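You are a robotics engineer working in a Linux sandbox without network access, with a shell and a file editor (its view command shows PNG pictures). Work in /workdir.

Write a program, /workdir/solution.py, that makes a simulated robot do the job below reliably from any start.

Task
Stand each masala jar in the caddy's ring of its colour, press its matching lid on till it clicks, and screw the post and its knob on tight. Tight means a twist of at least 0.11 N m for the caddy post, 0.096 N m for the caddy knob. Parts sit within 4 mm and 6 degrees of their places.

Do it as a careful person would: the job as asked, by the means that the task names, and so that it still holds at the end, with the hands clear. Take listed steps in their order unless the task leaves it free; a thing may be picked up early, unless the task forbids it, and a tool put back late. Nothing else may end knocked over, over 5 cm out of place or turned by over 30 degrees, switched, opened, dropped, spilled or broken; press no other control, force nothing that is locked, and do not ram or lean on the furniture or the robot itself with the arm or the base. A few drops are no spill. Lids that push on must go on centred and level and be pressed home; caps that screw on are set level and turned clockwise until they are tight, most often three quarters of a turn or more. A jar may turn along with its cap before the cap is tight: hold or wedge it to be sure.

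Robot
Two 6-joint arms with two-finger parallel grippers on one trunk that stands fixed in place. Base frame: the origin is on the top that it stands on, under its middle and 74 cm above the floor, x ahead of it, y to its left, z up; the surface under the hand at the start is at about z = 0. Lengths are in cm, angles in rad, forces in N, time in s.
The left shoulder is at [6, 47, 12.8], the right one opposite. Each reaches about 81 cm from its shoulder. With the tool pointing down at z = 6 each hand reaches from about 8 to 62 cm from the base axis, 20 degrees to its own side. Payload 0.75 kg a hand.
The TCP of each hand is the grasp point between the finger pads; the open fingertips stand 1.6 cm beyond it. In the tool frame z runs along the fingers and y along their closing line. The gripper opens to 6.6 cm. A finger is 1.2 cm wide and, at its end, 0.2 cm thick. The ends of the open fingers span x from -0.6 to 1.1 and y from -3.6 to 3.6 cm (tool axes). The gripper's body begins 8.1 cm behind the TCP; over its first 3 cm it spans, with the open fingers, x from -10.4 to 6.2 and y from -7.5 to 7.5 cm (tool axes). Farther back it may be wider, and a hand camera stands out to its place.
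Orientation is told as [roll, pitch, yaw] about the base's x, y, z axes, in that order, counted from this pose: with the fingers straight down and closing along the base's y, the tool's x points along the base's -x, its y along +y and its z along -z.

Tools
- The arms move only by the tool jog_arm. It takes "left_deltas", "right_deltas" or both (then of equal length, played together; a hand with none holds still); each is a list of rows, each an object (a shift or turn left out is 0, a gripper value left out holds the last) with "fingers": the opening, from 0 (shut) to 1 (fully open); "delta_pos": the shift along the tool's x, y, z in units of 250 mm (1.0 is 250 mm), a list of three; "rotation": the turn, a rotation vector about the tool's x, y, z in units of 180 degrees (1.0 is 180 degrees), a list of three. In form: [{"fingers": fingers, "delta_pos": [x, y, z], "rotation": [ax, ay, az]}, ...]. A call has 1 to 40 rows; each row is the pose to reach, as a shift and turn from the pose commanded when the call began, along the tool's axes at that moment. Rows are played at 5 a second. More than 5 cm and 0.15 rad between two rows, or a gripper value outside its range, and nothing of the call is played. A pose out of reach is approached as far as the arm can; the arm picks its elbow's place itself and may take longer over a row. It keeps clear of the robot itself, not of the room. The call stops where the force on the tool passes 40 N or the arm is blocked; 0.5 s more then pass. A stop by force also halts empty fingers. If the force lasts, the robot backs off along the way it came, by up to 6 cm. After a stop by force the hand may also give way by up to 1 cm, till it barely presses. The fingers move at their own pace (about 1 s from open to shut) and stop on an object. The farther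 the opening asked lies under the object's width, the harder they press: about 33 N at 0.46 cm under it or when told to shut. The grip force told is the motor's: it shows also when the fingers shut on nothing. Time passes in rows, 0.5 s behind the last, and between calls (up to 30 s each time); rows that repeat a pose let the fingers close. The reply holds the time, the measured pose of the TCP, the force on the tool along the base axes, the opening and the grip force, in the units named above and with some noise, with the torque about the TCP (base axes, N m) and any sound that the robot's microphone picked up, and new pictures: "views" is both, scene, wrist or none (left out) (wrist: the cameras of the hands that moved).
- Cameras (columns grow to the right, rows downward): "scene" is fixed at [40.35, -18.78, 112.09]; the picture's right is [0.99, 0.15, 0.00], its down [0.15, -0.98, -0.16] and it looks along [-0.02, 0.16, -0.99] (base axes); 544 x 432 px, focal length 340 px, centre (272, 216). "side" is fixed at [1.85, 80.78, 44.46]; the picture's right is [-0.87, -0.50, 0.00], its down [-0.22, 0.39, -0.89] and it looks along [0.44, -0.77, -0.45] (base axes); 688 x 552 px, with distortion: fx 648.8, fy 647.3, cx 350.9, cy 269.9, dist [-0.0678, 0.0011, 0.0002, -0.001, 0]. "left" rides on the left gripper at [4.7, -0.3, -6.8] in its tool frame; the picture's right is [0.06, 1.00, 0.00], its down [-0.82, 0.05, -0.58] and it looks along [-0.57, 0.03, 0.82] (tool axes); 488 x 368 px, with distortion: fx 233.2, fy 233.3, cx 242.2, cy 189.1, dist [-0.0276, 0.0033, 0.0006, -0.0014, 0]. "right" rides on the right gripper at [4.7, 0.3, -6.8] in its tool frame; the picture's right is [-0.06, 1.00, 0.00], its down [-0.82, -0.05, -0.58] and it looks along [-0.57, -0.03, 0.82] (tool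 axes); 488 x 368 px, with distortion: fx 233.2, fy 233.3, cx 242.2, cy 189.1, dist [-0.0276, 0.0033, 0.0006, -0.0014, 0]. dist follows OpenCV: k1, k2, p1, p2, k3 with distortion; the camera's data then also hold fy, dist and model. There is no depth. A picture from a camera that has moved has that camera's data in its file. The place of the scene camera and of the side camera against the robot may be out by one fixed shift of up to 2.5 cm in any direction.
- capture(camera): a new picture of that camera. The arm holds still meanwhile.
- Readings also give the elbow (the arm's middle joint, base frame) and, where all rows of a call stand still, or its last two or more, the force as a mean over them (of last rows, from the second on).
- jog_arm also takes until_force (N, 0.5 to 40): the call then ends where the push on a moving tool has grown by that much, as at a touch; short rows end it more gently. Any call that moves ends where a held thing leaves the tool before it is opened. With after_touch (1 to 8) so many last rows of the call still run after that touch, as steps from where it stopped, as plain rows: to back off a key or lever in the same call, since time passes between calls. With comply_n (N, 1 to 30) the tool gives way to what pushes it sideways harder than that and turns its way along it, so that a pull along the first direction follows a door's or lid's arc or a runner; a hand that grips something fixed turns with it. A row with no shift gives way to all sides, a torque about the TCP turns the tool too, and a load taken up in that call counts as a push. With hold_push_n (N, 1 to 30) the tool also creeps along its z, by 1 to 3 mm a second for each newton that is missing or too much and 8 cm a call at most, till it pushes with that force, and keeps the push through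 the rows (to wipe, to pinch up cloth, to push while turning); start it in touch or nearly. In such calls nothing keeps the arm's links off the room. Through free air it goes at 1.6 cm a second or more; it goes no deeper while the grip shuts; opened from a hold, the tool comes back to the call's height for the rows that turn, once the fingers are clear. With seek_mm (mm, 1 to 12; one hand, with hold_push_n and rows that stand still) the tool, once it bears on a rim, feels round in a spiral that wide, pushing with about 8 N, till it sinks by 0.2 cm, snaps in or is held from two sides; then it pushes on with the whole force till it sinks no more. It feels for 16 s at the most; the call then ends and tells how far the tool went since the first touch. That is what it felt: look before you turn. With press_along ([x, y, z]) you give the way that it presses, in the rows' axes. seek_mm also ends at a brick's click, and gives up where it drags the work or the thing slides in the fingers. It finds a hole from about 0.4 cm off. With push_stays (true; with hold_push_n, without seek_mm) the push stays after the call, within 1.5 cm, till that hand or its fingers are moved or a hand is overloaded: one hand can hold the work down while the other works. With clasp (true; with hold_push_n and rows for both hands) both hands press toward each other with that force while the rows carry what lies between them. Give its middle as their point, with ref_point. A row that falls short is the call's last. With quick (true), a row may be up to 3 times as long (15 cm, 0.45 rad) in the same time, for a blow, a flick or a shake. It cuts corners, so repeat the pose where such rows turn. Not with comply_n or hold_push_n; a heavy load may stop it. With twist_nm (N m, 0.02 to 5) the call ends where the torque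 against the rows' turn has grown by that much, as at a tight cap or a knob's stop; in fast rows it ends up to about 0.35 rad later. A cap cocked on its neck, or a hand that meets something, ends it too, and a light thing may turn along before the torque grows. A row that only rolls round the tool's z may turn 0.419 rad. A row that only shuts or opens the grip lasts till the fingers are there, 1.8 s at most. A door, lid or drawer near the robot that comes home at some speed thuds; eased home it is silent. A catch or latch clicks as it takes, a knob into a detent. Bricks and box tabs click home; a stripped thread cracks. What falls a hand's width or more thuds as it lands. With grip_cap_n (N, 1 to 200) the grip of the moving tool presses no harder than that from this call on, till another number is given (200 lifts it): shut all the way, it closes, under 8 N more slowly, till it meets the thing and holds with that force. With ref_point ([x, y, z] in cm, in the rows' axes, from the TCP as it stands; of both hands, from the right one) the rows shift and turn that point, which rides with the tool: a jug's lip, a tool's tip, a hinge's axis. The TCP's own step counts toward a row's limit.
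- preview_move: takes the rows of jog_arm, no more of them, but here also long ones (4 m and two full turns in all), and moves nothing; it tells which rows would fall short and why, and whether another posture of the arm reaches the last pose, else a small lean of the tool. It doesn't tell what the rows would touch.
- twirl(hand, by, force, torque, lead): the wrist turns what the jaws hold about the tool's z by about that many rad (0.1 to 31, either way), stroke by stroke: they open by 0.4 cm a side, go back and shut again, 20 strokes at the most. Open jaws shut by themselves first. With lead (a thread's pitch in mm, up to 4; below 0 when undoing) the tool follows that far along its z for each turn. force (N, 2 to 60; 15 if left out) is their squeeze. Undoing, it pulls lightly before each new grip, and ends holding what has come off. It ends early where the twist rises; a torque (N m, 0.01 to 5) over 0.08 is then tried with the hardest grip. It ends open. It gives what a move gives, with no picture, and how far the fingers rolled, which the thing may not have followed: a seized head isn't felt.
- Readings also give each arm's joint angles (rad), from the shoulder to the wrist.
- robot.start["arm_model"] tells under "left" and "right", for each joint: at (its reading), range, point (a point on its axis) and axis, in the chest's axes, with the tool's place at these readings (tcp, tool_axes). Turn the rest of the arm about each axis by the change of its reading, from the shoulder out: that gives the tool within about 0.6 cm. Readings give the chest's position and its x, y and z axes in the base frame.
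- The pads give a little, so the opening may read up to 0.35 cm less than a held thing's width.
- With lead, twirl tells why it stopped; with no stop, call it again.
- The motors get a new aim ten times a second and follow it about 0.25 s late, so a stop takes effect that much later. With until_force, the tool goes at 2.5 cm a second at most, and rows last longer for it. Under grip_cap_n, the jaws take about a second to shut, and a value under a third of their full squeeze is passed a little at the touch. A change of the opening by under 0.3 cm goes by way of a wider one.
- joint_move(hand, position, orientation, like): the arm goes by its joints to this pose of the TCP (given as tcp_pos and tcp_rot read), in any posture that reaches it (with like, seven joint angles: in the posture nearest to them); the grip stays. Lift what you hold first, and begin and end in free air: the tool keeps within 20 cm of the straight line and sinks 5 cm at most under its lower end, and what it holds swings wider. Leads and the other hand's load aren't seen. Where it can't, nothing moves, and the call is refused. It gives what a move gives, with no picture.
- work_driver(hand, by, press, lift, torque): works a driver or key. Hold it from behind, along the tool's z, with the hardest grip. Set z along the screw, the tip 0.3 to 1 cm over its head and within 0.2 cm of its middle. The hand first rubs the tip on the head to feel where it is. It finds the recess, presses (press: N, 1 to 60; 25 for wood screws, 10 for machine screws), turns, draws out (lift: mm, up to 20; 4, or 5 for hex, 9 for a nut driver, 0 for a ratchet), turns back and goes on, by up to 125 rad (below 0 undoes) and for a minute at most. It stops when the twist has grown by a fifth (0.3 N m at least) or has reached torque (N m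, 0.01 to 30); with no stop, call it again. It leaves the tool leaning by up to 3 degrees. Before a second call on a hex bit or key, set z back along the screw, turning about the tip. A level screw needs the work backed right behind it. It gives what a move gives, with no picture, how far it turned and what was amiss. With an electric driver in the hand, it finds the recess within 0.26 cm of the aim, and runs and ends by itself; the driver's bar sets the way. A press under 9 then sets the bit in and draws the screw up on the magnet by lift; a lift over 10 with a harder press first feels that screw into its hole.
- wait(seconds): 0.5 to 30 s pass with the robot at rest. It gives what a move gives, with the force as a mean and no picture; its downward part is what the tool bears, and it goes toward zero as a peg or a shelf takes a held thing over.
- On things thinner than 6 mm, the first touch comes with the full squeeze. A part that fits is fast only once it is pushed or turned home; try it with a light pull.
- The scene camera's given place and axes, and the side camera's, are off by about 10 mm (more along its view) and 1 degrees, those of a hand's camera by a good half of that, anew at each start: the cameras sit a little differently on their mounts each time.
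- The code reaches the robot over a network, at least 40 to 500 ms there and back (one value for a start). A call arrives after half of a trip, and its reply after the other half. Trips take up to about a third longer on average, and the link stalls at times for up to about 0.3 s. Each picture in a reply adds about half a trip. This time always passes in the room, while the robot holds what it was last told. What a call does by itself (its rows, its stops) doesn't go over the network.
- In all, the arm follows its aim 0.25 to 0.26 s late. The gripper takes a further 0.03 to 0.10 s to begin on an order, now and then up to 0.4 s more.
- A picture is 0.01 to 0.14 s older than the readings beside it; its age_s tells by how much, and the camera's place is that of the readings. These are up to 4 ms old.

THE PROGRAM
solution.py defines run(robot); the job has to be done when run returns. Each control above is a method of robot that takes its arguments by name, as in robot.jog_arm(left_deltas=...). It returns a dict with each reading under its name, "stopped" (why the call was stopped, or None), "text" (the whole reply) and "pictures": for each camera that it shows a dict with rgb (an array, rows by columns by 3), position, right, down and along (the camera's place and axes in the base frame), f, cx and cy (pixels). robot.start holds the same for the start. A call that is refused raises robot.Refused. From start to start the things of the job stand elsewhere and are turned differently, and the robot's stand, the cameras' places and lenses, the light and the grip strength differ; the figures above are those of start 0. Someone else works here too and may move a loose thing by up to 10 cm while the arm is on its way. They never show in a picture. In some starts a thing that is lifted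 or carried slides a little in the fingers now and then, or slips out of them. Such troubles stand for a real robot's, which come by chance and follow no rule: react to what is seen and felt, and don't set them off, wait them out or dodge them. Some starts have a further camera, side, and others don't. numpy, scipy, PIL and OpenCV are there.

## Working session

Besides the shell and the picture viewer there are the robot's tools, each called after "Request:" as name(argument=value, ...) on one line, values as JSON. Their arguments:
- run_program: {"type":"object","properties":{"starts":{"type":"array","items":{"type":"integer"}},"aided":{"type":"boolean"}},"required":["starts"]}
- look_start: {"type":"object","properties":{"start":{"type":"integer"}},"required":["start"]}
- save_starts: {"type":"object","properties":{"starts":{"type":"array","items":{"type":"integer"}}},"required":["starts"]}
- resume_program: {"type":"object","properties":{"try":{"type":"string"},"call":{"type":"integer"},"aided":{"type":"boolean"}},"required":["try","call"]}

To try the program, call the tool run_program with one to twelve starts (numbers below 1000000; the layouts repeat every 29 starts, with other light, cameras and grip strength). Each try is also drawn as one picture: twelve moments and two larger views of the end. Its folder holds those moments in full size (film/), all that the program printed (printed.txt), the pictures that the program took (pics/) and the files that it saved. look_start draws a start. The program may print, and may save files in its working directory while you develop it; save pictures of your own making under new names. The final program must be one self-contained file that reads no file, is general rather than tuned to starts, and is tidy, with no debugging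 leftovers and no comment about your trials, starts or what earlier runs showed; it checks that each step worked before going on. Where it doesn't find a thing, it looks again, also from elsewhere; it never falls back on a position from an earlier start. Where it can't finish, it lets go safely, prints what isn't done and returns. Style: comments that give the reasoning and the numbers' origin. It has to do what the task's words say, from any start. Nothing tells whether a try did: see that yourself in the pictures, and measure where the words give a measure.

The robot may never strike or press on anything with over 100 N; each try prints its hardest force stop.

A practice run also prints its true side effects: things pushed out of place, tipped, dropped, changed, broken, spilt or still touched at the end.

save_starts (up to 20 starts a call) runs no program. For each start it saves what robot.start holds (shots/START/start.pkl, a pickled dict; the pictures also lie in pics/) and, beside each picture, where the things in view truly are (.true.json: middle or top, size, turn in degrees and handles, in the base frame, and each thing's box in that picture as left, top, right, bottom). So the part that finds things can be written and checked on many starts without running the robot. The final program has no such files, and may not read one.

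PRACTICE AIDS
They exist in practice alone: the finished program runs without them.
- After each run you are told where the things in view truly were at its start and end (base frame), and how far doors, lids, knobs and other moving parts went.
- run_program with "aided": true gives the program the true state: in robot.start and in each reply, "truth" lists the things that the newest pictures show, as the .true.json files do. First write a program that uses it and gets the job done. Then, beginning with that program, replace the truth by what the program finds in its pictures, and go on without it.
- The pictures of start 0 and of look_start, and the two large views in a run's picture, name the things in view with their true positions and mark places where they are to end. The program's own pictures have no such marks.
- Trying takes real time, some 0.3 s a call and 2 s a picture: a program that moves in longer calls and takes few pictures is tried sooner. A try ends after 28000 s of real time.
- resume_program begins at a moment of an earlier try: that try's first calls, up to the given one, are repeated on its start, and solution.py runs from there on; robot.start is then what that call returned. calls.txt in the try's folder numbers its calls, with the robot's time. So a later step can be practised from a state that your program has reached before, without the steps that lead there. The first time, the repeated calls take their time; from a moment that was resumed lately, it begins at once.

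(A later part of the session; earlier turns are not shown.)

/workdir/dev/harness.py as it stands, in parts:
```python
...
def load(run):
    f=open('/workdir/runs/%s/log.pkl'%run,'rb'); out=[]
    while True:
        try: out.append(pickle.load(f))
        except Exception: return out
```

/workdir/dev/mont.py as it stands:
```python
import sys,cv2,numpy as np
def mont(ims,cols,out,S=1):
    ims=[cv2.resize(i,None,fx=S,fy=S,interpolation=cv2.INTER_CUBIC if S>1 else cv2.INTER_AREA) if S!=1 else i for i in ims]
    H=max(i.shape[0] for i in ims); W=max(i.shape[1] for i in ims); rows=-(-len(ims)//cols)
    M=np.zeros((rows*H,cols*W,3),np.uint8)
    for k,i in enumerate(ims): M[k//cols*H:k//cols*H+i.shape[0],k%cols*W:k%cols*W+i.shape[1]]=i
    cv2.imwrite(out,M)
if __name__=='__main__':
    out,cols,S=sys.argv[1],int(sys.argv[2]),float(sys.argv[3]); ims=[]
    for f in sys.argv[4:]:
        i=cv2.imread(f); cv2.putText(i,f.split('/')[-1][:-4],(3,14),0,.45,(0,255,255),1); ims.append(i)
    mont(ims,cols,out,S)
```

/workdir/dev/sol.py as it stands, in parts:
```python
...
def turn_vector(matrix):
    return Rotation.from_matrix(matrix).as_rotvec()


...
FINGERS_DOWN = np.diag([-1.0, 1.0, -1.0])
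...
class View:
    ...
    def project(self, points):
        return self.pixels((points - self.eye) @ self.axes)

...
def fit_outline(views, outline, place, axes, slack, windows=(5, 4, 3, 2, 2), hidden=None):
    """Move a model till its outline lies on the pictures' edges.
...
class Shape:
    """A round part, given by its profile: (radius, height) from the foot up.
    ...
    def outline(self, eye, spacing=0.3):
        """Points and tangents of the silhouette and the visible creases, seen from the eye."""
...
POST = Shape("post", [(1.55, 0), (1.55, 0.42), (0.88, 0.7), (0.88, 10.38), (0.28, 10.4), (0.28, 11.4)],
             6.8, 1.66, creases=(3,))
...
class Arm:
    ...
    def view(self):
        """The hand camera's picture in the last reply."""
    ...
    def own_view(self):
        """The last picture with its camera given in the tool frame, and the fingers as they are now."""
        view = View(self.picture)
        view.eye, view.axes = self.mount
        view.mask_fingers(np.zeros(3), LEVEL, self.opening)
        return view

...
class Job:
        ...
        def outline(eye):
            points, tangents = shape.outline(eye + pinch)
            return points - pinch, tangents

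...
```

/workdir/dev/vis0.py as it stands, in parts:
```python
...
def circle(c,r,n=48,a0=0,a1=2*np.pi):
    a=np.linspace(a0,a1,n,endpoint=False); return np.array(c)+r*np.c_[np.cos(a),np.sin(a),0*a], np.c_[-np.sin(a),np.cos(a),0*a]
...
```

```bash
cd /workdir; cat runs/022_start8/detail.txt | cut -c1-220; cat runs/022_start8/replies.txt | cut -c1-260; ls runs/022_start8/ov
```

```text
[318 t=579.6] trip post
[318 t=579.6] plan post
  plan left lean 0.00 yaws -0.14 -0.96 from [48.467 41.163  0.2  ] wait None
[318 t=579.6] pick left post 
  [319] fit spot: d [0.01  0.122 0.107] turn [ 0. -0. -0.] sup 0.74 n 102 sd [0.196 0.056 0.677]
  [321] steer r 0.02 t -0.03 z 0.45 ang 0.010 F [0.6, -0.5, 2.2]
  [321] fit pick: d [ 0.047  0.018 -0.045] turn [ 0. -0. -0.] sup 0.65 n 89 sd [0.159 0.049 0.378]
  [322] steer r 0.10 t -0.01 z 0.05 ang 0.009 F [0.8, -1.2, 1.9]
  [323] steer r 0.00 t -0.03 z -0.02 ang 0.009 F [0.5, -0.3, 1.9]
  width 1.66 grip 33.6
[324 t=590.3] bring_over left 
  [325] fit fit: d [-0.007  0.052 -0.017] turn [-0.321  0.395 -0.   ] sup 0.45 n 39 sd [0.077 0.046 0.085]
  [325] fit fit: d [-0.097  0.054 -0.054] turn [-0.358  2.036  0.   ] sup 0.58 n 51 sd [0.205 0.047 0.253]
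  [325] fit fit: d [-0.087  0.052  0.429] turn [-0.338  1.932  0.   ] sup 0.57 n 50 sd [0.21  0.047 0.258]
  [325] fit fit: d [ 0.073 -0.022 -0.337] turn [-1.416 -0.021  0.   ] sup 0.56 n 49 sd [0.335 0.051 0.397]
  [325] fit fit: d [0.003 0.036 0.06 ] turn [-0.005  2.9   -0.   ] sup 0.56 n 48 sd [0.302 0.054 0.243]
  [325] fit fit: d [ 0.288  0.026 -0.161] turn [-1.097 -2.993 -0.   ] sup 0.54 n 49 sd [0.302 0.059 0.431]
  [325] fit fit: d [ 0.265  0.022 -0.384] turn [-1.267 -3.31  -0.   ] sup 0.55 n 51 sd [0.31  0.049 0.456]
  [325] fit fit: d [ 0.316  0.04  -0.792] turn [-0.978 -3.984 -0.   ] sup 0.52 n 48 sd [0.398 0.052 0.579]
  [325] fit fit: d [ 0.265  0.035 -1.089] turn [-1.226 -3.913 -0.   ] sup 0.53 n 50 sd [0.377 0.048 0.571]
  [325] fit fit: d [ 0.188  0.046 -0.779] turn [-2.409 -5.444 -0.   ] sup 0.50 n 51 sd [0.415 0.049 0.726]
  [325] fit fit: d [ 0.1    0.082 -0.586] turn [-2.083 -5.96  -0.   ] sup 0.45 n 48 sd [0.351 0.052 0.81 ]
  [325] fit fit: d [ 0.292  0.057 -1.069] turn [-1.138 -7.089 -0.   ] sup 0.41 n 45 sd [0.39  0.059 1.113]
  [325] fit fit: d [ 0.396  0.044 -1.259] turn [-1.151 -8.337 -0.   ] sup 0.44 n 51 sd [0.334 0.054 0.969]
  [325] fit fit: d [-0.541 -0.017  0.099] turn [0.878 3.645 0.   ] sup 0.49 n 37 sd [0.264 0.055 0.303]
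  [325] fit fit: d [-0.605 -0.019  0.491] turn [0.757 4.627 0.   ] sup 0.51 n 39 sd [0.234 0.054 0.275]
  [325] fit fit: d [ 0.662 -0.005 -0.544] turn [-0.133 -6.066 -0.   ] sup 0.32 n 25 sd [0.511 0.055 0.724]
  [325] fit fit: d [-0.072 -0.018  0.196] turn [0.506 1.745 0.   ] sup 0.36 n 24 sd [0.23  0.064 0.278]
  [325] fit fit: d [-0.352 -0.03   0.287] turn [ 0.704 -1.424  0.   ] sup 0.49 n 40 sd [0.556 0.06  0.757]
  [325] fit fit: d [ 0.35   0.041 -0.346] turn [-0.923  4.395 -0.   ] sup 0.53 n 49 sd [0.397 0.048 0.579]
  [325] fit fit: d [ 0.33   0.02  -0.349] turn [-2.073  3.179 -0.   ] sup 0.52 n 50 sd [0.352 0.048 0.594]
  [325] fit fit: d [ 0.25   0.04  -0.296] turn [-2.33   2.695 -0.   ] sup 0.50 n 50 sd [0.381 0.047 0.672]
  [325] fit fit: d [ 0.165  0.069 -0.393] turn [-2.077  2.71  -0.   ] sup 0.44 n 46 sd [0.343 0.055 0.663]
  [325] fit fit: d [ 0.479  0.039 -0.601] turn [-1.034 -0.026 -0.   ] sup 0.46 n 52 sd [0.314 0.052 0.927]
  [325] fit fit: d [ 0.409  0.052 -0.452] turn [-0.991 -0.669 -0.   ] sup 0.45 n 54 sd [0.25  0.047 0.701]
  [325] fit fit: d [ 0.403  0.044 -0.566] turn [-1.149 -1.265 -0.   ] sup 0.36 n 46 sd [0.262 0.058 0.804]
  [325] fit fit: d [-0.097  0.052 -0.053] turn [-0.345 -6.542  0.   ] sup 0.58 n 51 sd [0.205 0.046 0.253]
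  [325] fit fit: d [-0.016  0.039 -0.424] turn [ 0.023 -5.522 -0.   ] sup 0.55 n 47 sd [0.274 0.054 0.226]
  [325] fit fit: d [-0.223  0.061 -0.347] turn [-0.348 -5.654  0.   ] sup 0.61 n 54 sd [0.198 0.043 0.234]
  [325] fit fit: d [-0.261  0.004  0.198] turn [-0.478 -3.545  0.   ] sup 0.49 n 45 sd [0.304 0.072 0.299]
  [325] fit fit: d [-0.388  0.027 -0.032] turn [-0.935  2.875  0.   ] sup 0.33 n 34 sd [0.319 0.058 0.359]
  [325] fit fit: d [-0.023  0.013  0.038] turn [-1.845 -2.788  0.   ] sup 0.36 n 35 sd [0.389 0.062 0.531]
  [325] fit fit: d [-0.038  0.032 -0.13 ] turn [-1.53  -3.121  0.   ] sup 0.31 n 30 sd [0.46  0.059 0.634]
  [325] fit fit: d [ 0.053  0.043 -0.381] turn [-1.468 -4.178  0.   ] sup 0.31 n 31 sd [0.325 0.059 0.537]
  [325] fit fit: d [ 0.409  0.004 -0.383] turn [ 0.057  6.751 -0.   ] sup 0.31 n 33 sd [0.354 0.067 0.56 ]
  [325] fit fit: d [ 0.447  0.017 -0.31 ] turn [-0.033  6.811  0.   ] sup 0.26 n 28 sd [0.396 0.07  0.721]
  [325] fit fit: d [ 0.316  0.021 -0.35 ] turn [-0.306  6.978  0.   ] sup 0.23 n 25 sd [0.415 0.082 0.793]
  [325] fit fit: d [ 0.41   0.023 -0.841] turn [-0.326  6.076  0.   ] sup 0.25 n 28 sd [0.423 0.072 0.725]
  [325] fit measure_caddy: d [0.014 0.003 0.292] turn [0.    0.    0.182] sup 0.62 n 413 sd [0.035 0.044 0.122]
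  [325] fit bring_over: d [-0.022  0.045 -0.018] turn [0. 0. 0.] sup 0.81 n 75 sd [0.088 0.121 0.291]
  [327] steer r 0.01 t 0.12 z -0.29 ang 0.006 F [6.1, -7.5, 0.4]
  [327] fit fit: d [-0.008 -0.007 -0.004] turn [ 0.225 -0.087 -0.   ] sup 0.53 n 47 sd [0.07  0.05  0.078]
  [327] fit fit: d [ 0.042  0.013 -0.073] turn [ 0.581 -0.505 -0.   ] sup 0.55 n 49 sd [0.205 0.045 0.245]
  [327] fit fit: d [ 0.196  0.007 -0.209] turn [ 0.451 -0.502 -0.   ] sup 0.55 n 48 sd [0.295 0.053 0.294]
  [327] fit fit: d [-0.045 -0.005 -0.505] turn [ 0.419 -0.124 -0.   ] sup 0.52 n 46 sd [0.198 0.051 0.236]
  [327] fit fit: d [-0.258 -0.013  0.343] turn [ 0.223  3.844 -0.   ] sup 0.48 n 47 sd [0.326 0.06  0.351]
  [327] fit fit: d [ 0.014 -0.007  0.597] turn [ 0.823  2.227 -0.   ] sup 0.45 n 43 sd [0.295 0.058 0.441]
  [327] fit fit: d [-0.02  -0.014  0.107] turn [ 0.796  2.25  -0.   ] sup 0.47 n 45 sd [0.295 0.059 0.446]
  [327] fit fit: d [ 0.14  -0.019 -0.252] turn [ 0.847  0.299 -0.   ] sup 0.42 n 40 sd [0.458 0.058 0.643]
  [327] fit fit: d [-0.035 -0.029 -0.239] turn [ 0.802  0.765 -0.   ] sup 0.44 n 43 sd [0.364 0.057 0.608]
  [327] fit fit: d [ 0.101 -0.007  0.051] turn [ 0.233  2.511 -0.   ] sup 0.35 n 26 sd [0.36  0.067 0.719]
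  [327] fit fit: d [0.057 0.002 0.067] turn [ 0.385  1.776 -0.   ] sup 0.32 n 22 sd [0.491 0.071 0.829]
  [327] fit fit: d [ 0.065 -0.008 -0.088] turn [ 0.18   1.701 -0.   ] sup 0.40 n 32 sd [0.393 0.067 0.798]
  [327] fit fit: d [ 0.07  -0.005 -0.351] turn [ 0.135  1.75  -0.   ] sup 0.39 n 27 sd [0.472 0.071 0.886]
  [327] fit fit: d [ 0.185 -0.006 -0.198] turn [0.269 7.009 0.   ] sup 0.55 n 48 sd [0.218 0.046 0.253]
  [327] fit fit: d [-0.236 -0.043  0.346] turn [0.803 3.414 0.   ] sup 0.47 n 37 sd [0.195 0.051 0.214]
  [327] fit fit: d [ 0.691 -0.001 -0.058] turn [-0.041  1.029 -0.   ] sup 0.41 n 37 sd [0.29  0.055 0.446]
  [327] fit fit: d [-0.208 -0.034  0.833] turn [0.752 3.263 0.   ] sup 0.46 n 36 sd [0.196 0.053 0.217]
  [327] fit fit: d [ 0.451 -0.016 -0.313] turn [-0.299  2.366 -0.   ] sup 0.44 n 40 sd [0.502 0.051 0.667]
  [327] fit fit: d [ 0.407 -0.016 -0.442] turn [-0.612  1.688 -0.   ] sup 0.49 n 46 sd [0.464 0.048 0.654]
  [327] fit fit: d [ 0.249 -0.004 -0.587] turn [-0.425  2.136 -0.   ] sup 0.40 n 38 sd [0.377 0.056 0.576]
  [327] fit fit: d [ 0.201 -0.     0.128] turn [-0.176  5.3   -0.   ] sup 0.35 n 30 sd [0.371 0.054 0.667]
  [327] fit fit: d [ 0.256  0.005 -0.033] turn [0.055 2.98  0.   ] sup 0.43 n 31 sd [0.416 0.062 1.116]
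  [327] fit fit: d [ 0.11  -0.002  0.077] turn [-0.155  6.609 -0.   ] sup 0.35 n 25 sd [0.463 0.069 1.176]
  [327] fit fit: d [0.142 0.007 0.155] turn [0.078 6.089 0.   ] sup 0.37 n 27 sd [0.435 0.069 1.358]
  [327] fit fit: d [0.114 0.009 0.304] turn [-0.063  5.136 -0.   ] sup 0.36 n 27 sd [0.445 0.075 1.591]
  [327] fit fit: d [ 0.353  0.028 -0.161] turn [ 0.229 -5.765 -0.   ] sup 0.46 n 42 sd [0.196 0.048 0.22 ]
  [327] fit fit: d [-0.239 -0.007  0.25 ] turn [-0.241  0.646  0.   ] sup 0.33 n 34 sd [0.299 0.056 0.317]
  [327] fit fit: d [ 0.315  0.019 -0.651] turn [ 0.286 -5.761 -0.   ] sup 0.41 n 38 sd [0.195 0.049 0.222]
  [327] fit fit: d [-0.144  0.005  0.198] turn [-0.086  0.717  0.   ] sup 0.24 n 24 sd [0.384 0.073 0.366]
  [327] fit fit: d [-0.366 -0.003 -0.175] turn [ 0.616 -1.362 -0.   ] sup 0.35 n 36 sd [0.273 0.057 0.374]
  [327] fit fit: d [-0.003 -0.012  0.083] turn [ 0.833 -6.427 -0.   ] sup 0.45 n 43 sd [0.3   0.062 0.456]
  [327] fit fit: d [-0.059 -0.014 -0.368] turn [ 0.857 -6.251 -0.   ] sup 0.43 n 41 sd [0.305 0.06  0.456]
  [327] fit fit: d [-0.206 -0.022 -0.203] turn [ 1.088 -6.288 -0.   ] sup 0.43 n 42 sd [0.383 0.057 0.657]
  [327] fit fit: d [-0.24  -0.025 -0.459] turn [ 0.666 -6.664 -0.   ] sup 0.34 n 31 sd [0.371 0.06  0.629]
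  [327] fit fit: d [-0.131 -0.01   0.318] turn [ 0.187  1.924 -0.   ] sup 0.27 n 25 sd [0.412 0.073 0.793]
  [327] fit fit: d [ 0.009  0.001 -0.356] turn [ 0.484 -6.439 -0.   ] sup 0.41 n 30 sd [0.39  0.07  0.755]
  [327] fit fit: d [ 0.037 -0.009 -0.264] turn [ 0.053 -6.367 -0.   ] sup 0.29 n 24 sd [0.507 0.072 0.989]
  [328] steer r 0.04 t 0.05 z 0.16 ang 0.005 F [4.9, -7.8, 0.7]
[328 t=603.8] find_thread left  
  [329] steer r -0.05 t 0.07 z -0.03 ang 0.004 F [6.0, -7.5, 0.2]
  [330] steer r 0.05 t 0.06 z 0.22 ang 0.009 F [4.6, -5.8, 1.2]
  [331] fit fit: d [-0.004  0.003 -0.002] turn [ 0.275 -0.009 -0.   ] sup 0.48 n 42 sd [0.069 0.053 0.078]
  [331] fit fit: d [ 0.191 -0.001 -0.085] turn [ 0.656  1.473 -0.   ] sup 0.52 n 47 sd [0.186 0.046 0.214]
  [331] fit fit: d [ 0.227  0.006 -0.331] turn [ 0.178 -0.289 -0.   ] sup 0.59 n 50 sd [0.261 0.042 0.258]
  [331] fit fit: d [ 0.166 -0.005 -0.591] turn [ 0.67   1.438 -0.   ] sup 0.52 n 47 sd [0.185 0.046 0.213]
  [331] fit fit: d [-0.118 -0.01   0.212] turn [ 0.022  3.053 -0.   ] sup 0.54 n 51 sd [0.253 0.053 0.263]
  [331] fit fit: d [ 0.123 -0.005  0.389] turn [ 0.136  0.246 -0.   ] sup 0.30 n 23 sd [0.386 0.062 0.475]
  [331] fit fit: d [ 0.109 -0.001  0.132] turn [ 0.039  3.049 -0.   ] sup 0.36 n 27 sd [0.346 0.063 0.522]
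  [331] fit fit: d [ 0.027 -0.012  0.101] turn [-0.157  1.102  0.   ] sup 0.33 n 21 sd [0.457 0.064 0.675]
  [331] fit fit: d [ 0.087 -0.01  -0.326] turn [-0.09   1.492  0.   ] sup 0.43 n 27 sd [0.438 0.064 0.701]
  [331] fit fit: d [-0.017 -0.012 -0.047] turn [ 0.077  1.187 -0.   ] sup 0.37 n 24 sd [0.451 0.069 0.818]
  [331] fit fit: d [ 0.024 -0.016 -0.13 ] turn [-0.54  -0.391  0.   ] sup 0.40 n 26 sd [0.395 0.07  0.771]
  [331] fit fit: d [ 0.01  -0.009 -0.041] turn [ 0.031  3.002 -0.   ] sup 0.30 n 23 sd [0.445 0.075 0.82 ]
  [331] fit fit: d [-0.031 -0.015 -0.336] turn [-0.    1.39 -0.  ] sup 0.32 n 24 sd [0.504 0.072 1.065]
  [331] fit fit: d [-0.34  -0.018  0.073] turn [0.971 3.41  0.   ] sup 0.37 n 30 sd [0.254 0.059 0.286]
  [331] fit fit: d [-0.273 -0.014  0.409] turn [0.937 3.499 0.   ] sup 0.36 n 29 sd [0.259 0.056 0.316]
  [331] fit fit: d [ 0.686  0.003 -0.069] turn [-0.749  1.143 -0.   ] sup 0.41 n 37 sd [0.514 0.055 0.686]
  [331] fit fit: d [ 0.39  -0.025 -0.009] turn [0.403 0.239 0.   ] sup 0.35 n 25 sd [0.224 0.057 0.251]
  [331] fit fit: d [ 0.229 -0.003  0.267] turn [0.23  8.262 0.   ] sup 0.30 n 23 sd [0.405 0.06  0.508]
  [331] fit fit: d [ 0.236 -0.021 -0.008] turn [-0.621  4.554 -0.   ] sup 0.33 n 23 sd [0.381 0.057 0.705]
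  [331] fit fit: d [ 0.108 -0.008  0.045] turn [-0.08   8.172 -0.   ] sup 0.43 n 27 sd [0.425 0.062 0.679]
  [331] fit fit: d [0.225 0.006 0.229] turn [0.105 5.126 0.   ] sup 0.34 n 22 sd [0.508 0.066 1.25 ]
  [331] fit fit: d [ 0.131 -0.001  0.227] turn [-0.161  6.344 -0.   ] sup 0.39 n 25 sd [0.469 0.062 1.163]
  [331] fit fit: d [ 0.126 -0.001 -0.019] turn [-0.278  4.804 -0.   ] sup 0.33 n 21 sd [0.481 0.073 1.268]
  [331] fit fit: d [0.123 0.005 0.059] turn [-0.199  4.945 -0.   ] sup 0.31 n 20 sd [0.484 0.083 1.833]
  [331] fit fit: d [0.055 0.019 0.315] turn [-0.673  1.563 -0.   ] sup 0.35 n 25 sd [0.439 0.088 1.361]
  [331] fit fit: d [ 0.197 -0.001 -0.094] turn [ 0.669 -7.159 -0.   ] sup 0.52 n 47 sd [0.185 0.046 0.213]
  [331] fit fit: d [-0.282 -0.012  0.155] turn [ 0.295 -1.851 -0.   ] sup 0.38 n 38 sd [0.277 0.05  0.261]
  [331] fit fit: d [ 0.164 -0.002 -0.589] turn [ 0.646 -7.137 -0.   ] sup 0.52 n 47 sd [0.189 0.047 0.219]
  [331] fit fit: d [-0.452  0.002  0.401] turn [ 0.16   0.688 -0.   ] sup 0.32 n 33 sd [0.329 0.057 0.304]
  [331] fit fit: d [-0.436 -0.01  -0.239] turn [ 0.829 -3.382 -0.   ] sup 0.39 n 39 sd [0.303 0.06  0.427]
  [331] fit fit: d [ 0.029 -0.001  0.137] turn [ 0.25  -4.829 -0.   ] sup 0.36 n 26 sd [0.403 0.067 0.587]
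  [331] fit fit: d [-0.001 -0.005 -0.37 ] turn [ 0.32  -4.859 -0.   ] sup 0.32 n 22 sd [0.405 0.073 0.586]
  [331] fit fit: d [ 0.332  0.01  -0.098] turn [ 0.151  4.049 -0.   ] sup 0.22 n 21 sd [0.486 0.064 0.663]
  [331] fit fit: d [ 0.318  0.015 -0.464] turn [-0.249  2.423  0.   ] sup 0.33 n 30 sd [0.445 0.061 0.563]
  [331] fit fit: d [-0.106 -0.015 -0.058] turn [ 0.052 -1.937 -0.   ] sup 0.38 n 23 sd [0.583 0.068 1.42 ]
  [331] fit fit: d [ 0.415  0.02  -0.476] turn [-0.297  2.777  0.   ] sup 0.23 n 24 sd [0.54  0.067 0.991]
  [331] fit fit: d [ 0.472  0.02  -0.499] turn [-0.336  4.731  0.   ] sup 0.21 n 22 sd [0.62  0.075 1.224]
  TROUBLE in find_thread the post did not find its stud
  TROUBLE in trip the post did not find its stud
318 t=579.1  start {} | [35.48, -46.04, 22.95] [0.068, 0.016, -0.005] F[0.4, -0.9, 0.3] T[-0.02, 0.0, -0.01] w3.16 g0.1 | 
319 t=583.9 pick jog_arm {'left_deltas': 15, 'views': 'wrist'} | [48.84, 41.85, 19.6] [0.024, 0.021, -0.096] F[5.2, -0.4, -0.3] T[0.07, -0.12, 0.04] w6.54 g0.0 | 
320 t=585.5 pick jog_arm {'left_deltas': 1} | [48.72, 41.78, 15.82] [0.025, 0.007, -0.101] F[0.1, -0.1, 0.8] T[0.03, -0.06, -0.02] w3.47 g0.0 | 
321 t=586.8 pick jog_arm {'left_deltas': 3, 'views': 'wrist'} | [48.75, 41.78, 14.73] [0.024, 0.0, -0.101] F[0.6, -0.5, 2.2] T[0.06, 0.16, -0.01] w3.47 g0.0 | 
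322 t=588.2 pick jog_arm {'left_deltas': 3} | [48.87, 41.77, 8.88] [0.023, 0.0, -0.105] F[0.8, -1.2, 1.9] T[0.01, 0.13, 0.0] w3.47 g0.1 | 
323 t=589.0 pick jog_arm {'left_deltas': 1} | [48.77, 41.76, 8.21] [0.023, 0.0, -0.105] F[0.5, -0.3, 1.9] T[0.02, 0.13, -0.06] w3.47 g0.1 | 
324 t=590.3 pick jog_arm {'left_deltas': 1} | [48.74, 41.76, 8.12] [0.023, 0.002, -0.105] F[-1.1, 0.2, 4.0] T[0.01, 0.09, 0.0] w1.66 g33.6 | 
325 t=594.7 bring_over jog_arm {'left_deltas': 17, 'views': 'wrist'} | [39.01, 6.26, 22.27] [0.033, 0.012, -0.909] F[-4.5, 4.5, -2.4] T[0.06, 0.1, -0.04] w1.66 g33.1 | 
326 t=599.0 bring_over jog_arm {'left_deltas': 5} | [36.95, 3.5, 12.1] [0.022, -0.014, -0.927] F[5.8, -8.8, -0.4] T[0.05, 0.09, 0.02] w1.66 g32.9 | 
327 t=600.3 bring_over jog_arm {'left_deltas': 3, 'views': 'wrist'} | [37.06, 3.77, 12.14] [0.023, -0.049, -0.922] F[6.1, -7.5, 0.4] T[0.14, 0.02, 0.03] w1.66 g32.9 | 
328 t=603.8 bring_over jog_arm {'left_deltas': 1} | [37.03, 3.77, 11.89] [0.021, -0.052, -0.922] F[4.9, -7.8, 0.7] T[0.16, 0.05, 0.0] w1.66 g33.0 | 
329 t=604.7 find_thread jog_arm {'left_deltas': 1} | [37.01, 3.84, 11.2] [0.021, -0.05, -0.922] F[6.0, -7.5, 0.2] T[0.14, 0.03, 0.01] w1.66 g33.1 | 
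330 t=605.6 find_thread jog_arm {'left_deltas': 1} | [37.02, 3.79, 10.79] [0.021, -0.056, -0.921] F[4.6, -5.8, 1.2] T[0.14, 0.01, 0.01] w1.66 g32.4 | 
331 t=606.9 find_thread jog_arm {'left_deltas': 3, 'views': 'wrist'} | [37.01, 3.79, 10.8] [0.021, -0.056, -0.921] F[4.0, -5.5, -0.6] T[0.11, 0.03, -0.01] w1.66 g33.5 | 
319.jpg
321.jpg
325.jpg
327.jpg
331.jpg
```

```bash
cd /workdir; ls runs/022_start8/pics; python3 dev/mont.py /tmp/m.png 2 1.6 runs/022_start8/pics/*left*.png; python3 -c "
from PIL import Image; print(Image.open('/tmp/m.png').size)"
```

```text
368_left.json
368_left.png
369_left.json
369_left.png
371_left.json
371_left.png
375_left.json
375_left.png
377_left.json
377_left.png
381_left.json
381_left.png
(1562, 1767)
```

View /tmp/m.png

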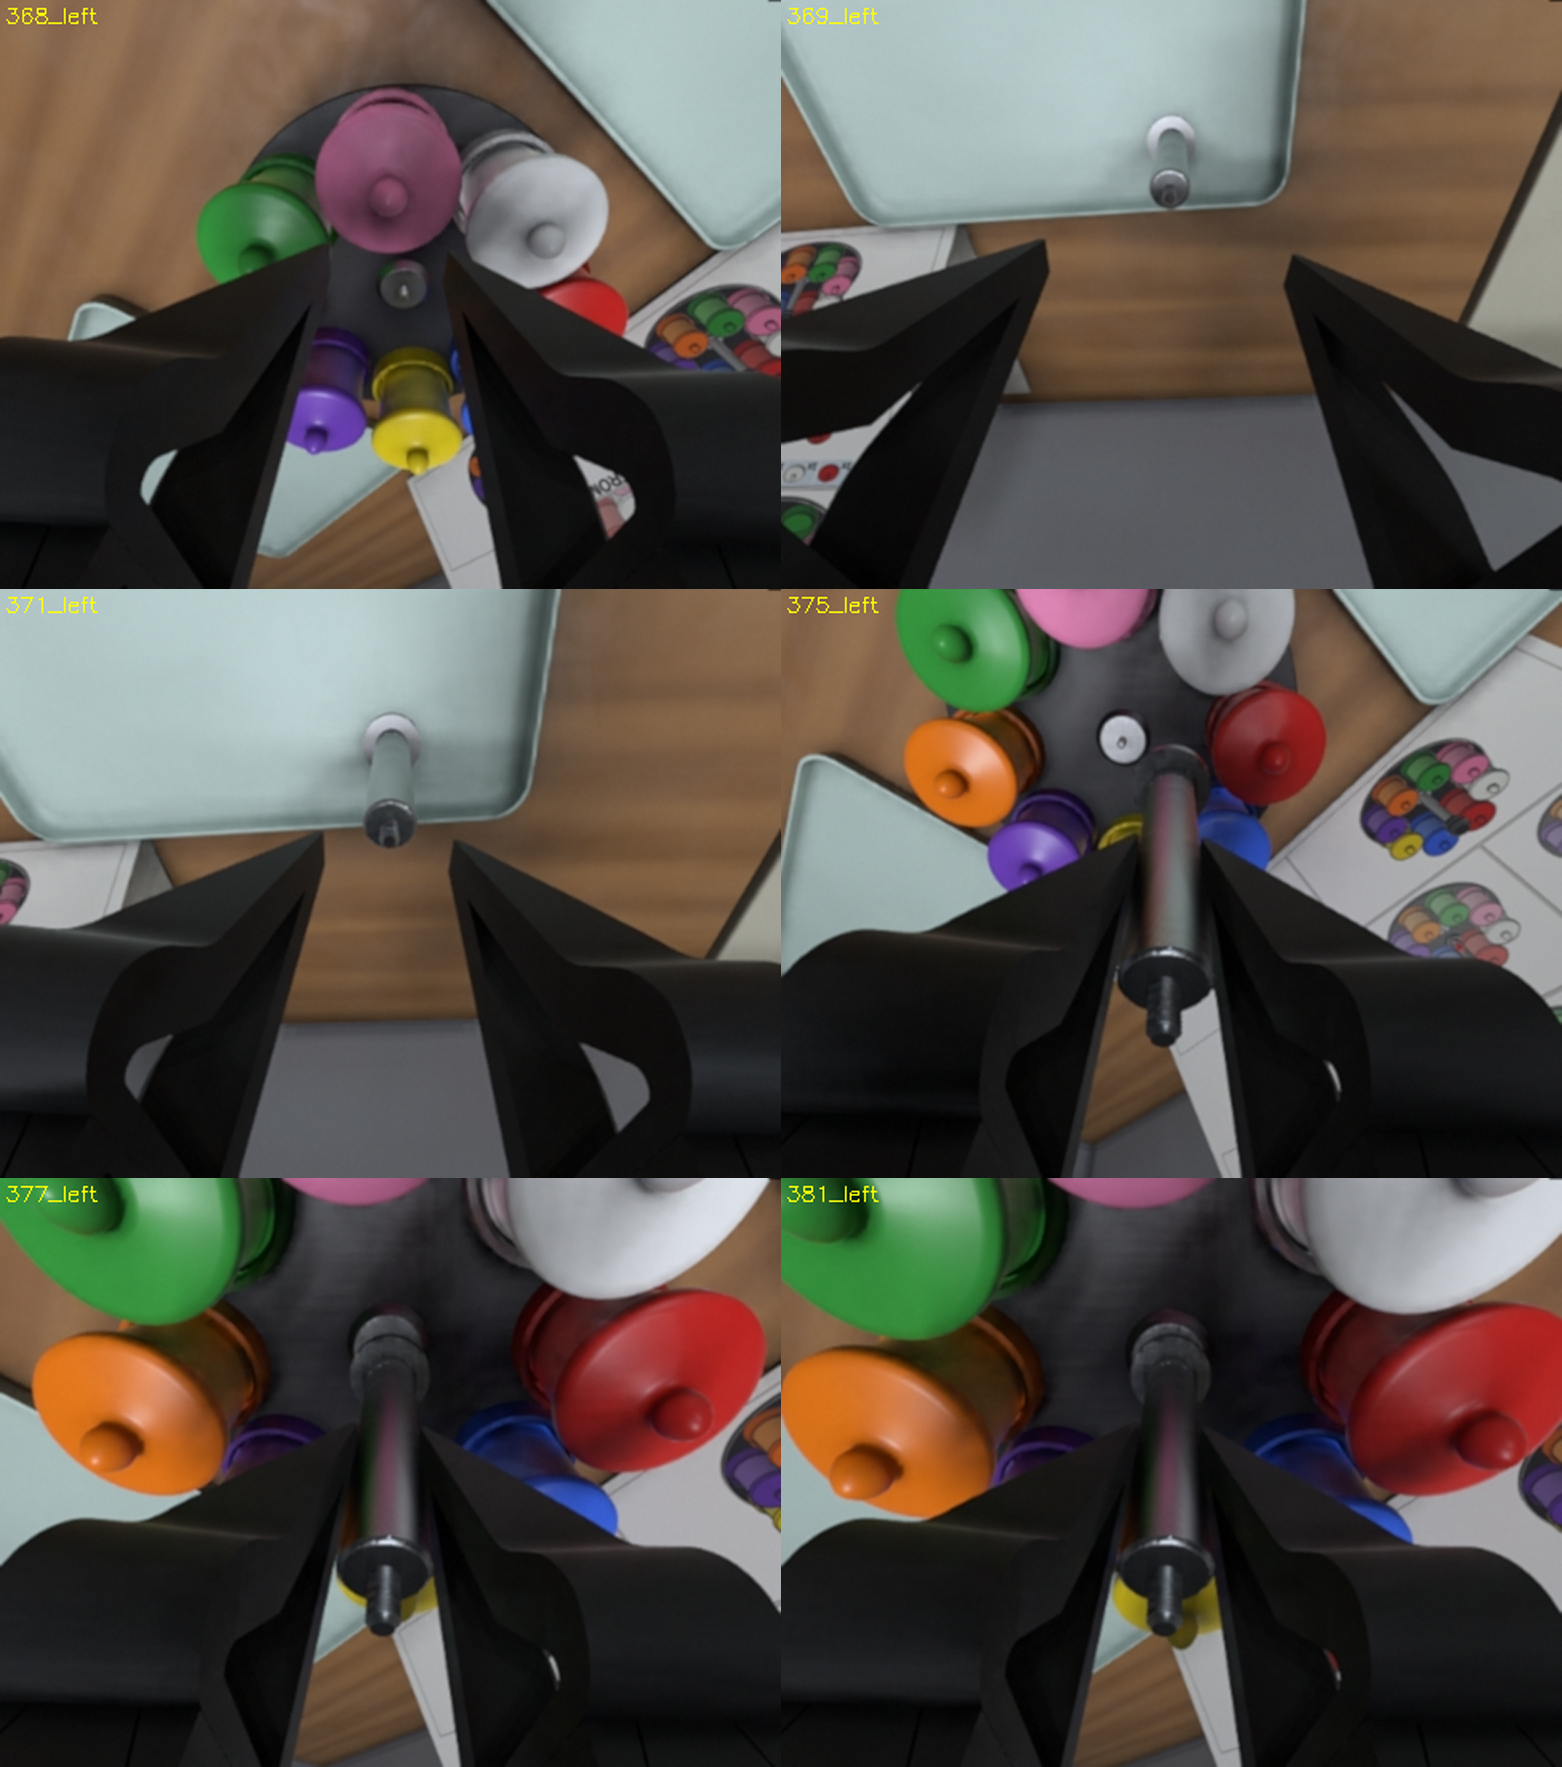

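```bash
cd /workdir; cat dev/dv.py; cat > dev/t14.py <<'EOF'
from harness import *
from sol import *
import sol
sol.Shape.__reduce__=lambda s:(shape_named,(s.name,))
import watch
from dv import draw
job=pickle.load(open('runs/022_start8/state_318.pkl','rb')); L=load('022_start8')
arm=job.arms[0]
ims=[]
for n in (325,327,331):
    e=[x for x in L if x['n']==n][0]; arm.reply=e; v=arm.view(); own=arm.own_view()
    foot=np.array([0,0,1.2+6.8]); ax=FINGERS_DOWN
    f=fit_outline([own],POST.outline,foot,ax,[.2,.02,.1,.01,.05,0],(8,6,5,4,3,2,2))
    print(n,f.place,np.degrees(turn_vector(f.axes@ax.T)),f.support)
    P=f.place+POST.outline(f.axes.T@(own.eye-f.place),0.15)[0]@f.axes.T
    im=cv2.resize(own.rgb,None,fx=5,fy=5,interpolation=cv2.INTER_CUBIC)
    im=(255*(im/255.)**0.6).astype(np.uint8)
    raw=im.copy()
    for p in own.project(P): cv2.circle(im,tuple(np.int32((p+.5)*5)),2,(255,255,0),-1)
    ims+=[im[350:1500,1020:1400]]
    if n==325: ims+=[raw[350:1500,1020:1400]]
cv2.imwrite('/tmp/m.png',np.hstack(ims)[...,::-1])
EOF
PYTHONPATH=dev python3 dev/t14.py
```

```text
import sys,os,pickle,time
sys.path.insert(0,'/workdir/dev')
from sol import *
from mont import mont
np.set_printoptions(precision=3,suppress=True,linewidth=200)
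def draw(view,P,S=3,col=(0,255,255),im=None,r=1.):
    if im is None: im=cv2.resize(view.rgb[...,::-1].copy(),None,fx=S,fy=S,interpolation=cv2.INTER_CUBIC)
    if P is not None:
      for u in (view.project(P)+.5)*S-.5:
        if np.abs(u).max()<1e4: cv2.circle(im,(int(round(u[0]*16)),int(round(u[1]*16))),int(16*r),col,-1,cv2.LINE_AA,4)
    return im
def world_outline(shape,view,place,axes=LEVEL):
    return place+shape.outline(axes.T@(view.eye-place))[0]@axes.T
def crop(im,view,place,S,half):
    u=(view.project(place)*S).astype(int); im=cv2.copyMakeBorder(im,half,half,half,half,0)
    u=np.clip(u,0,[im.shape[1]-2*half,im.shape[0]-2*half])
    return im[u[1]:u[1]+2*half,u[0]:u[0]+2*half]
class Fake:
    def __init__(s,start): s.start=start
def view_of(arm,e):
    arm.reply=e; return arm.view()
def calibrated(log,h):
    arm=Arm(Fake(log[0]),h); t=[t for t in log[0]['truth'] if 'caddy' in t['name']][0]; arm.caddy=(np.array(t['centre'])*[1,1,0],LEVEL)
    V=[view_of(arm,e) for e in log if e['tag']=='cal' and not e['stopped'] and h in e['pictures']]
    F=[match_rings(v,*arm.caddy) for v in V]; k=[i for i,f in enumerate(F) if f.support>.6]
    rms=arm.adjust([V[i] for i in k],[F[i].matches[0] for i in k],arm.match_fingers(V))
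    print(h,len(k),'rms %.2f'%rms,np.degrees(arm.offsets),arm.mount[0],arm.caddy[0],np.degrees(bearing(arm.caddy[1][:,0])))
    return armTraceback (most recent call last):
  File "/workdir/dev/t14.py", line 1, in <module>
    from harness import *
  File "/workdir/dev/harness.py", line 3, in <module>
    import numpy as np, sol
  File "/workdir/dev/sol.py", line 10, in <module>
    import cv2
ModuleNotFoundError: No module named 'cv2'
```

View /tmp/m.png

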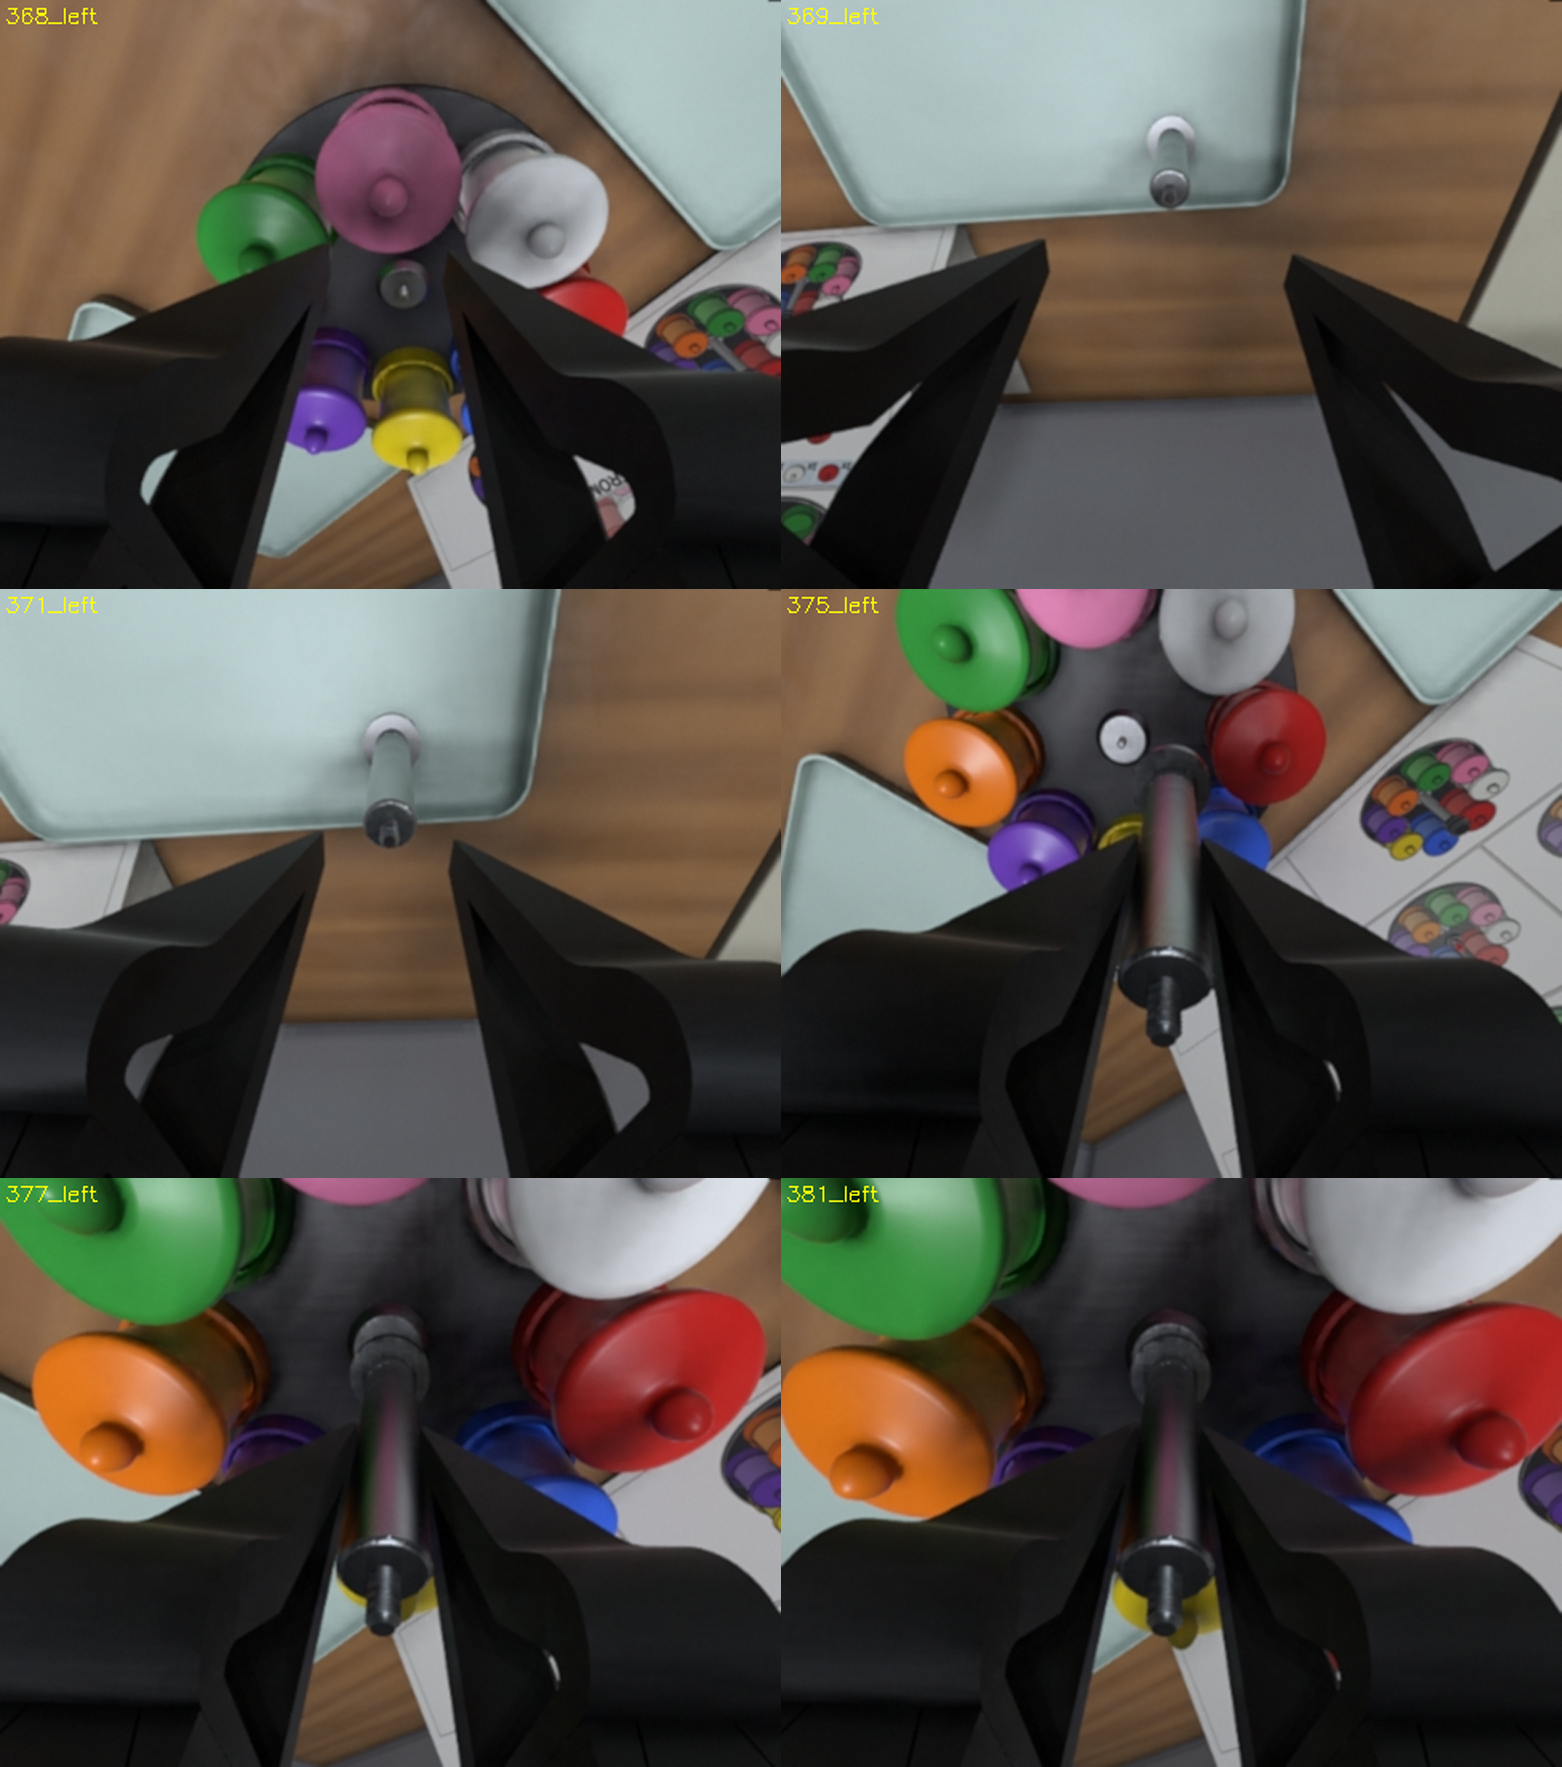

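```bash
cd /workdir; echo $PYTHONPATH; python3 dev/t14.py
```

```text
325 [0.13  0.072 7.865] [-0.607  1.638  0.   ] 0.6046511627906976
327 [0.085 0.034 7.919] [-0.241  1.791  0.   ] 0.5348837209302325
331 [0.095 0.026 7.894] [-0.207  1.742  0.   ] 0.5
```

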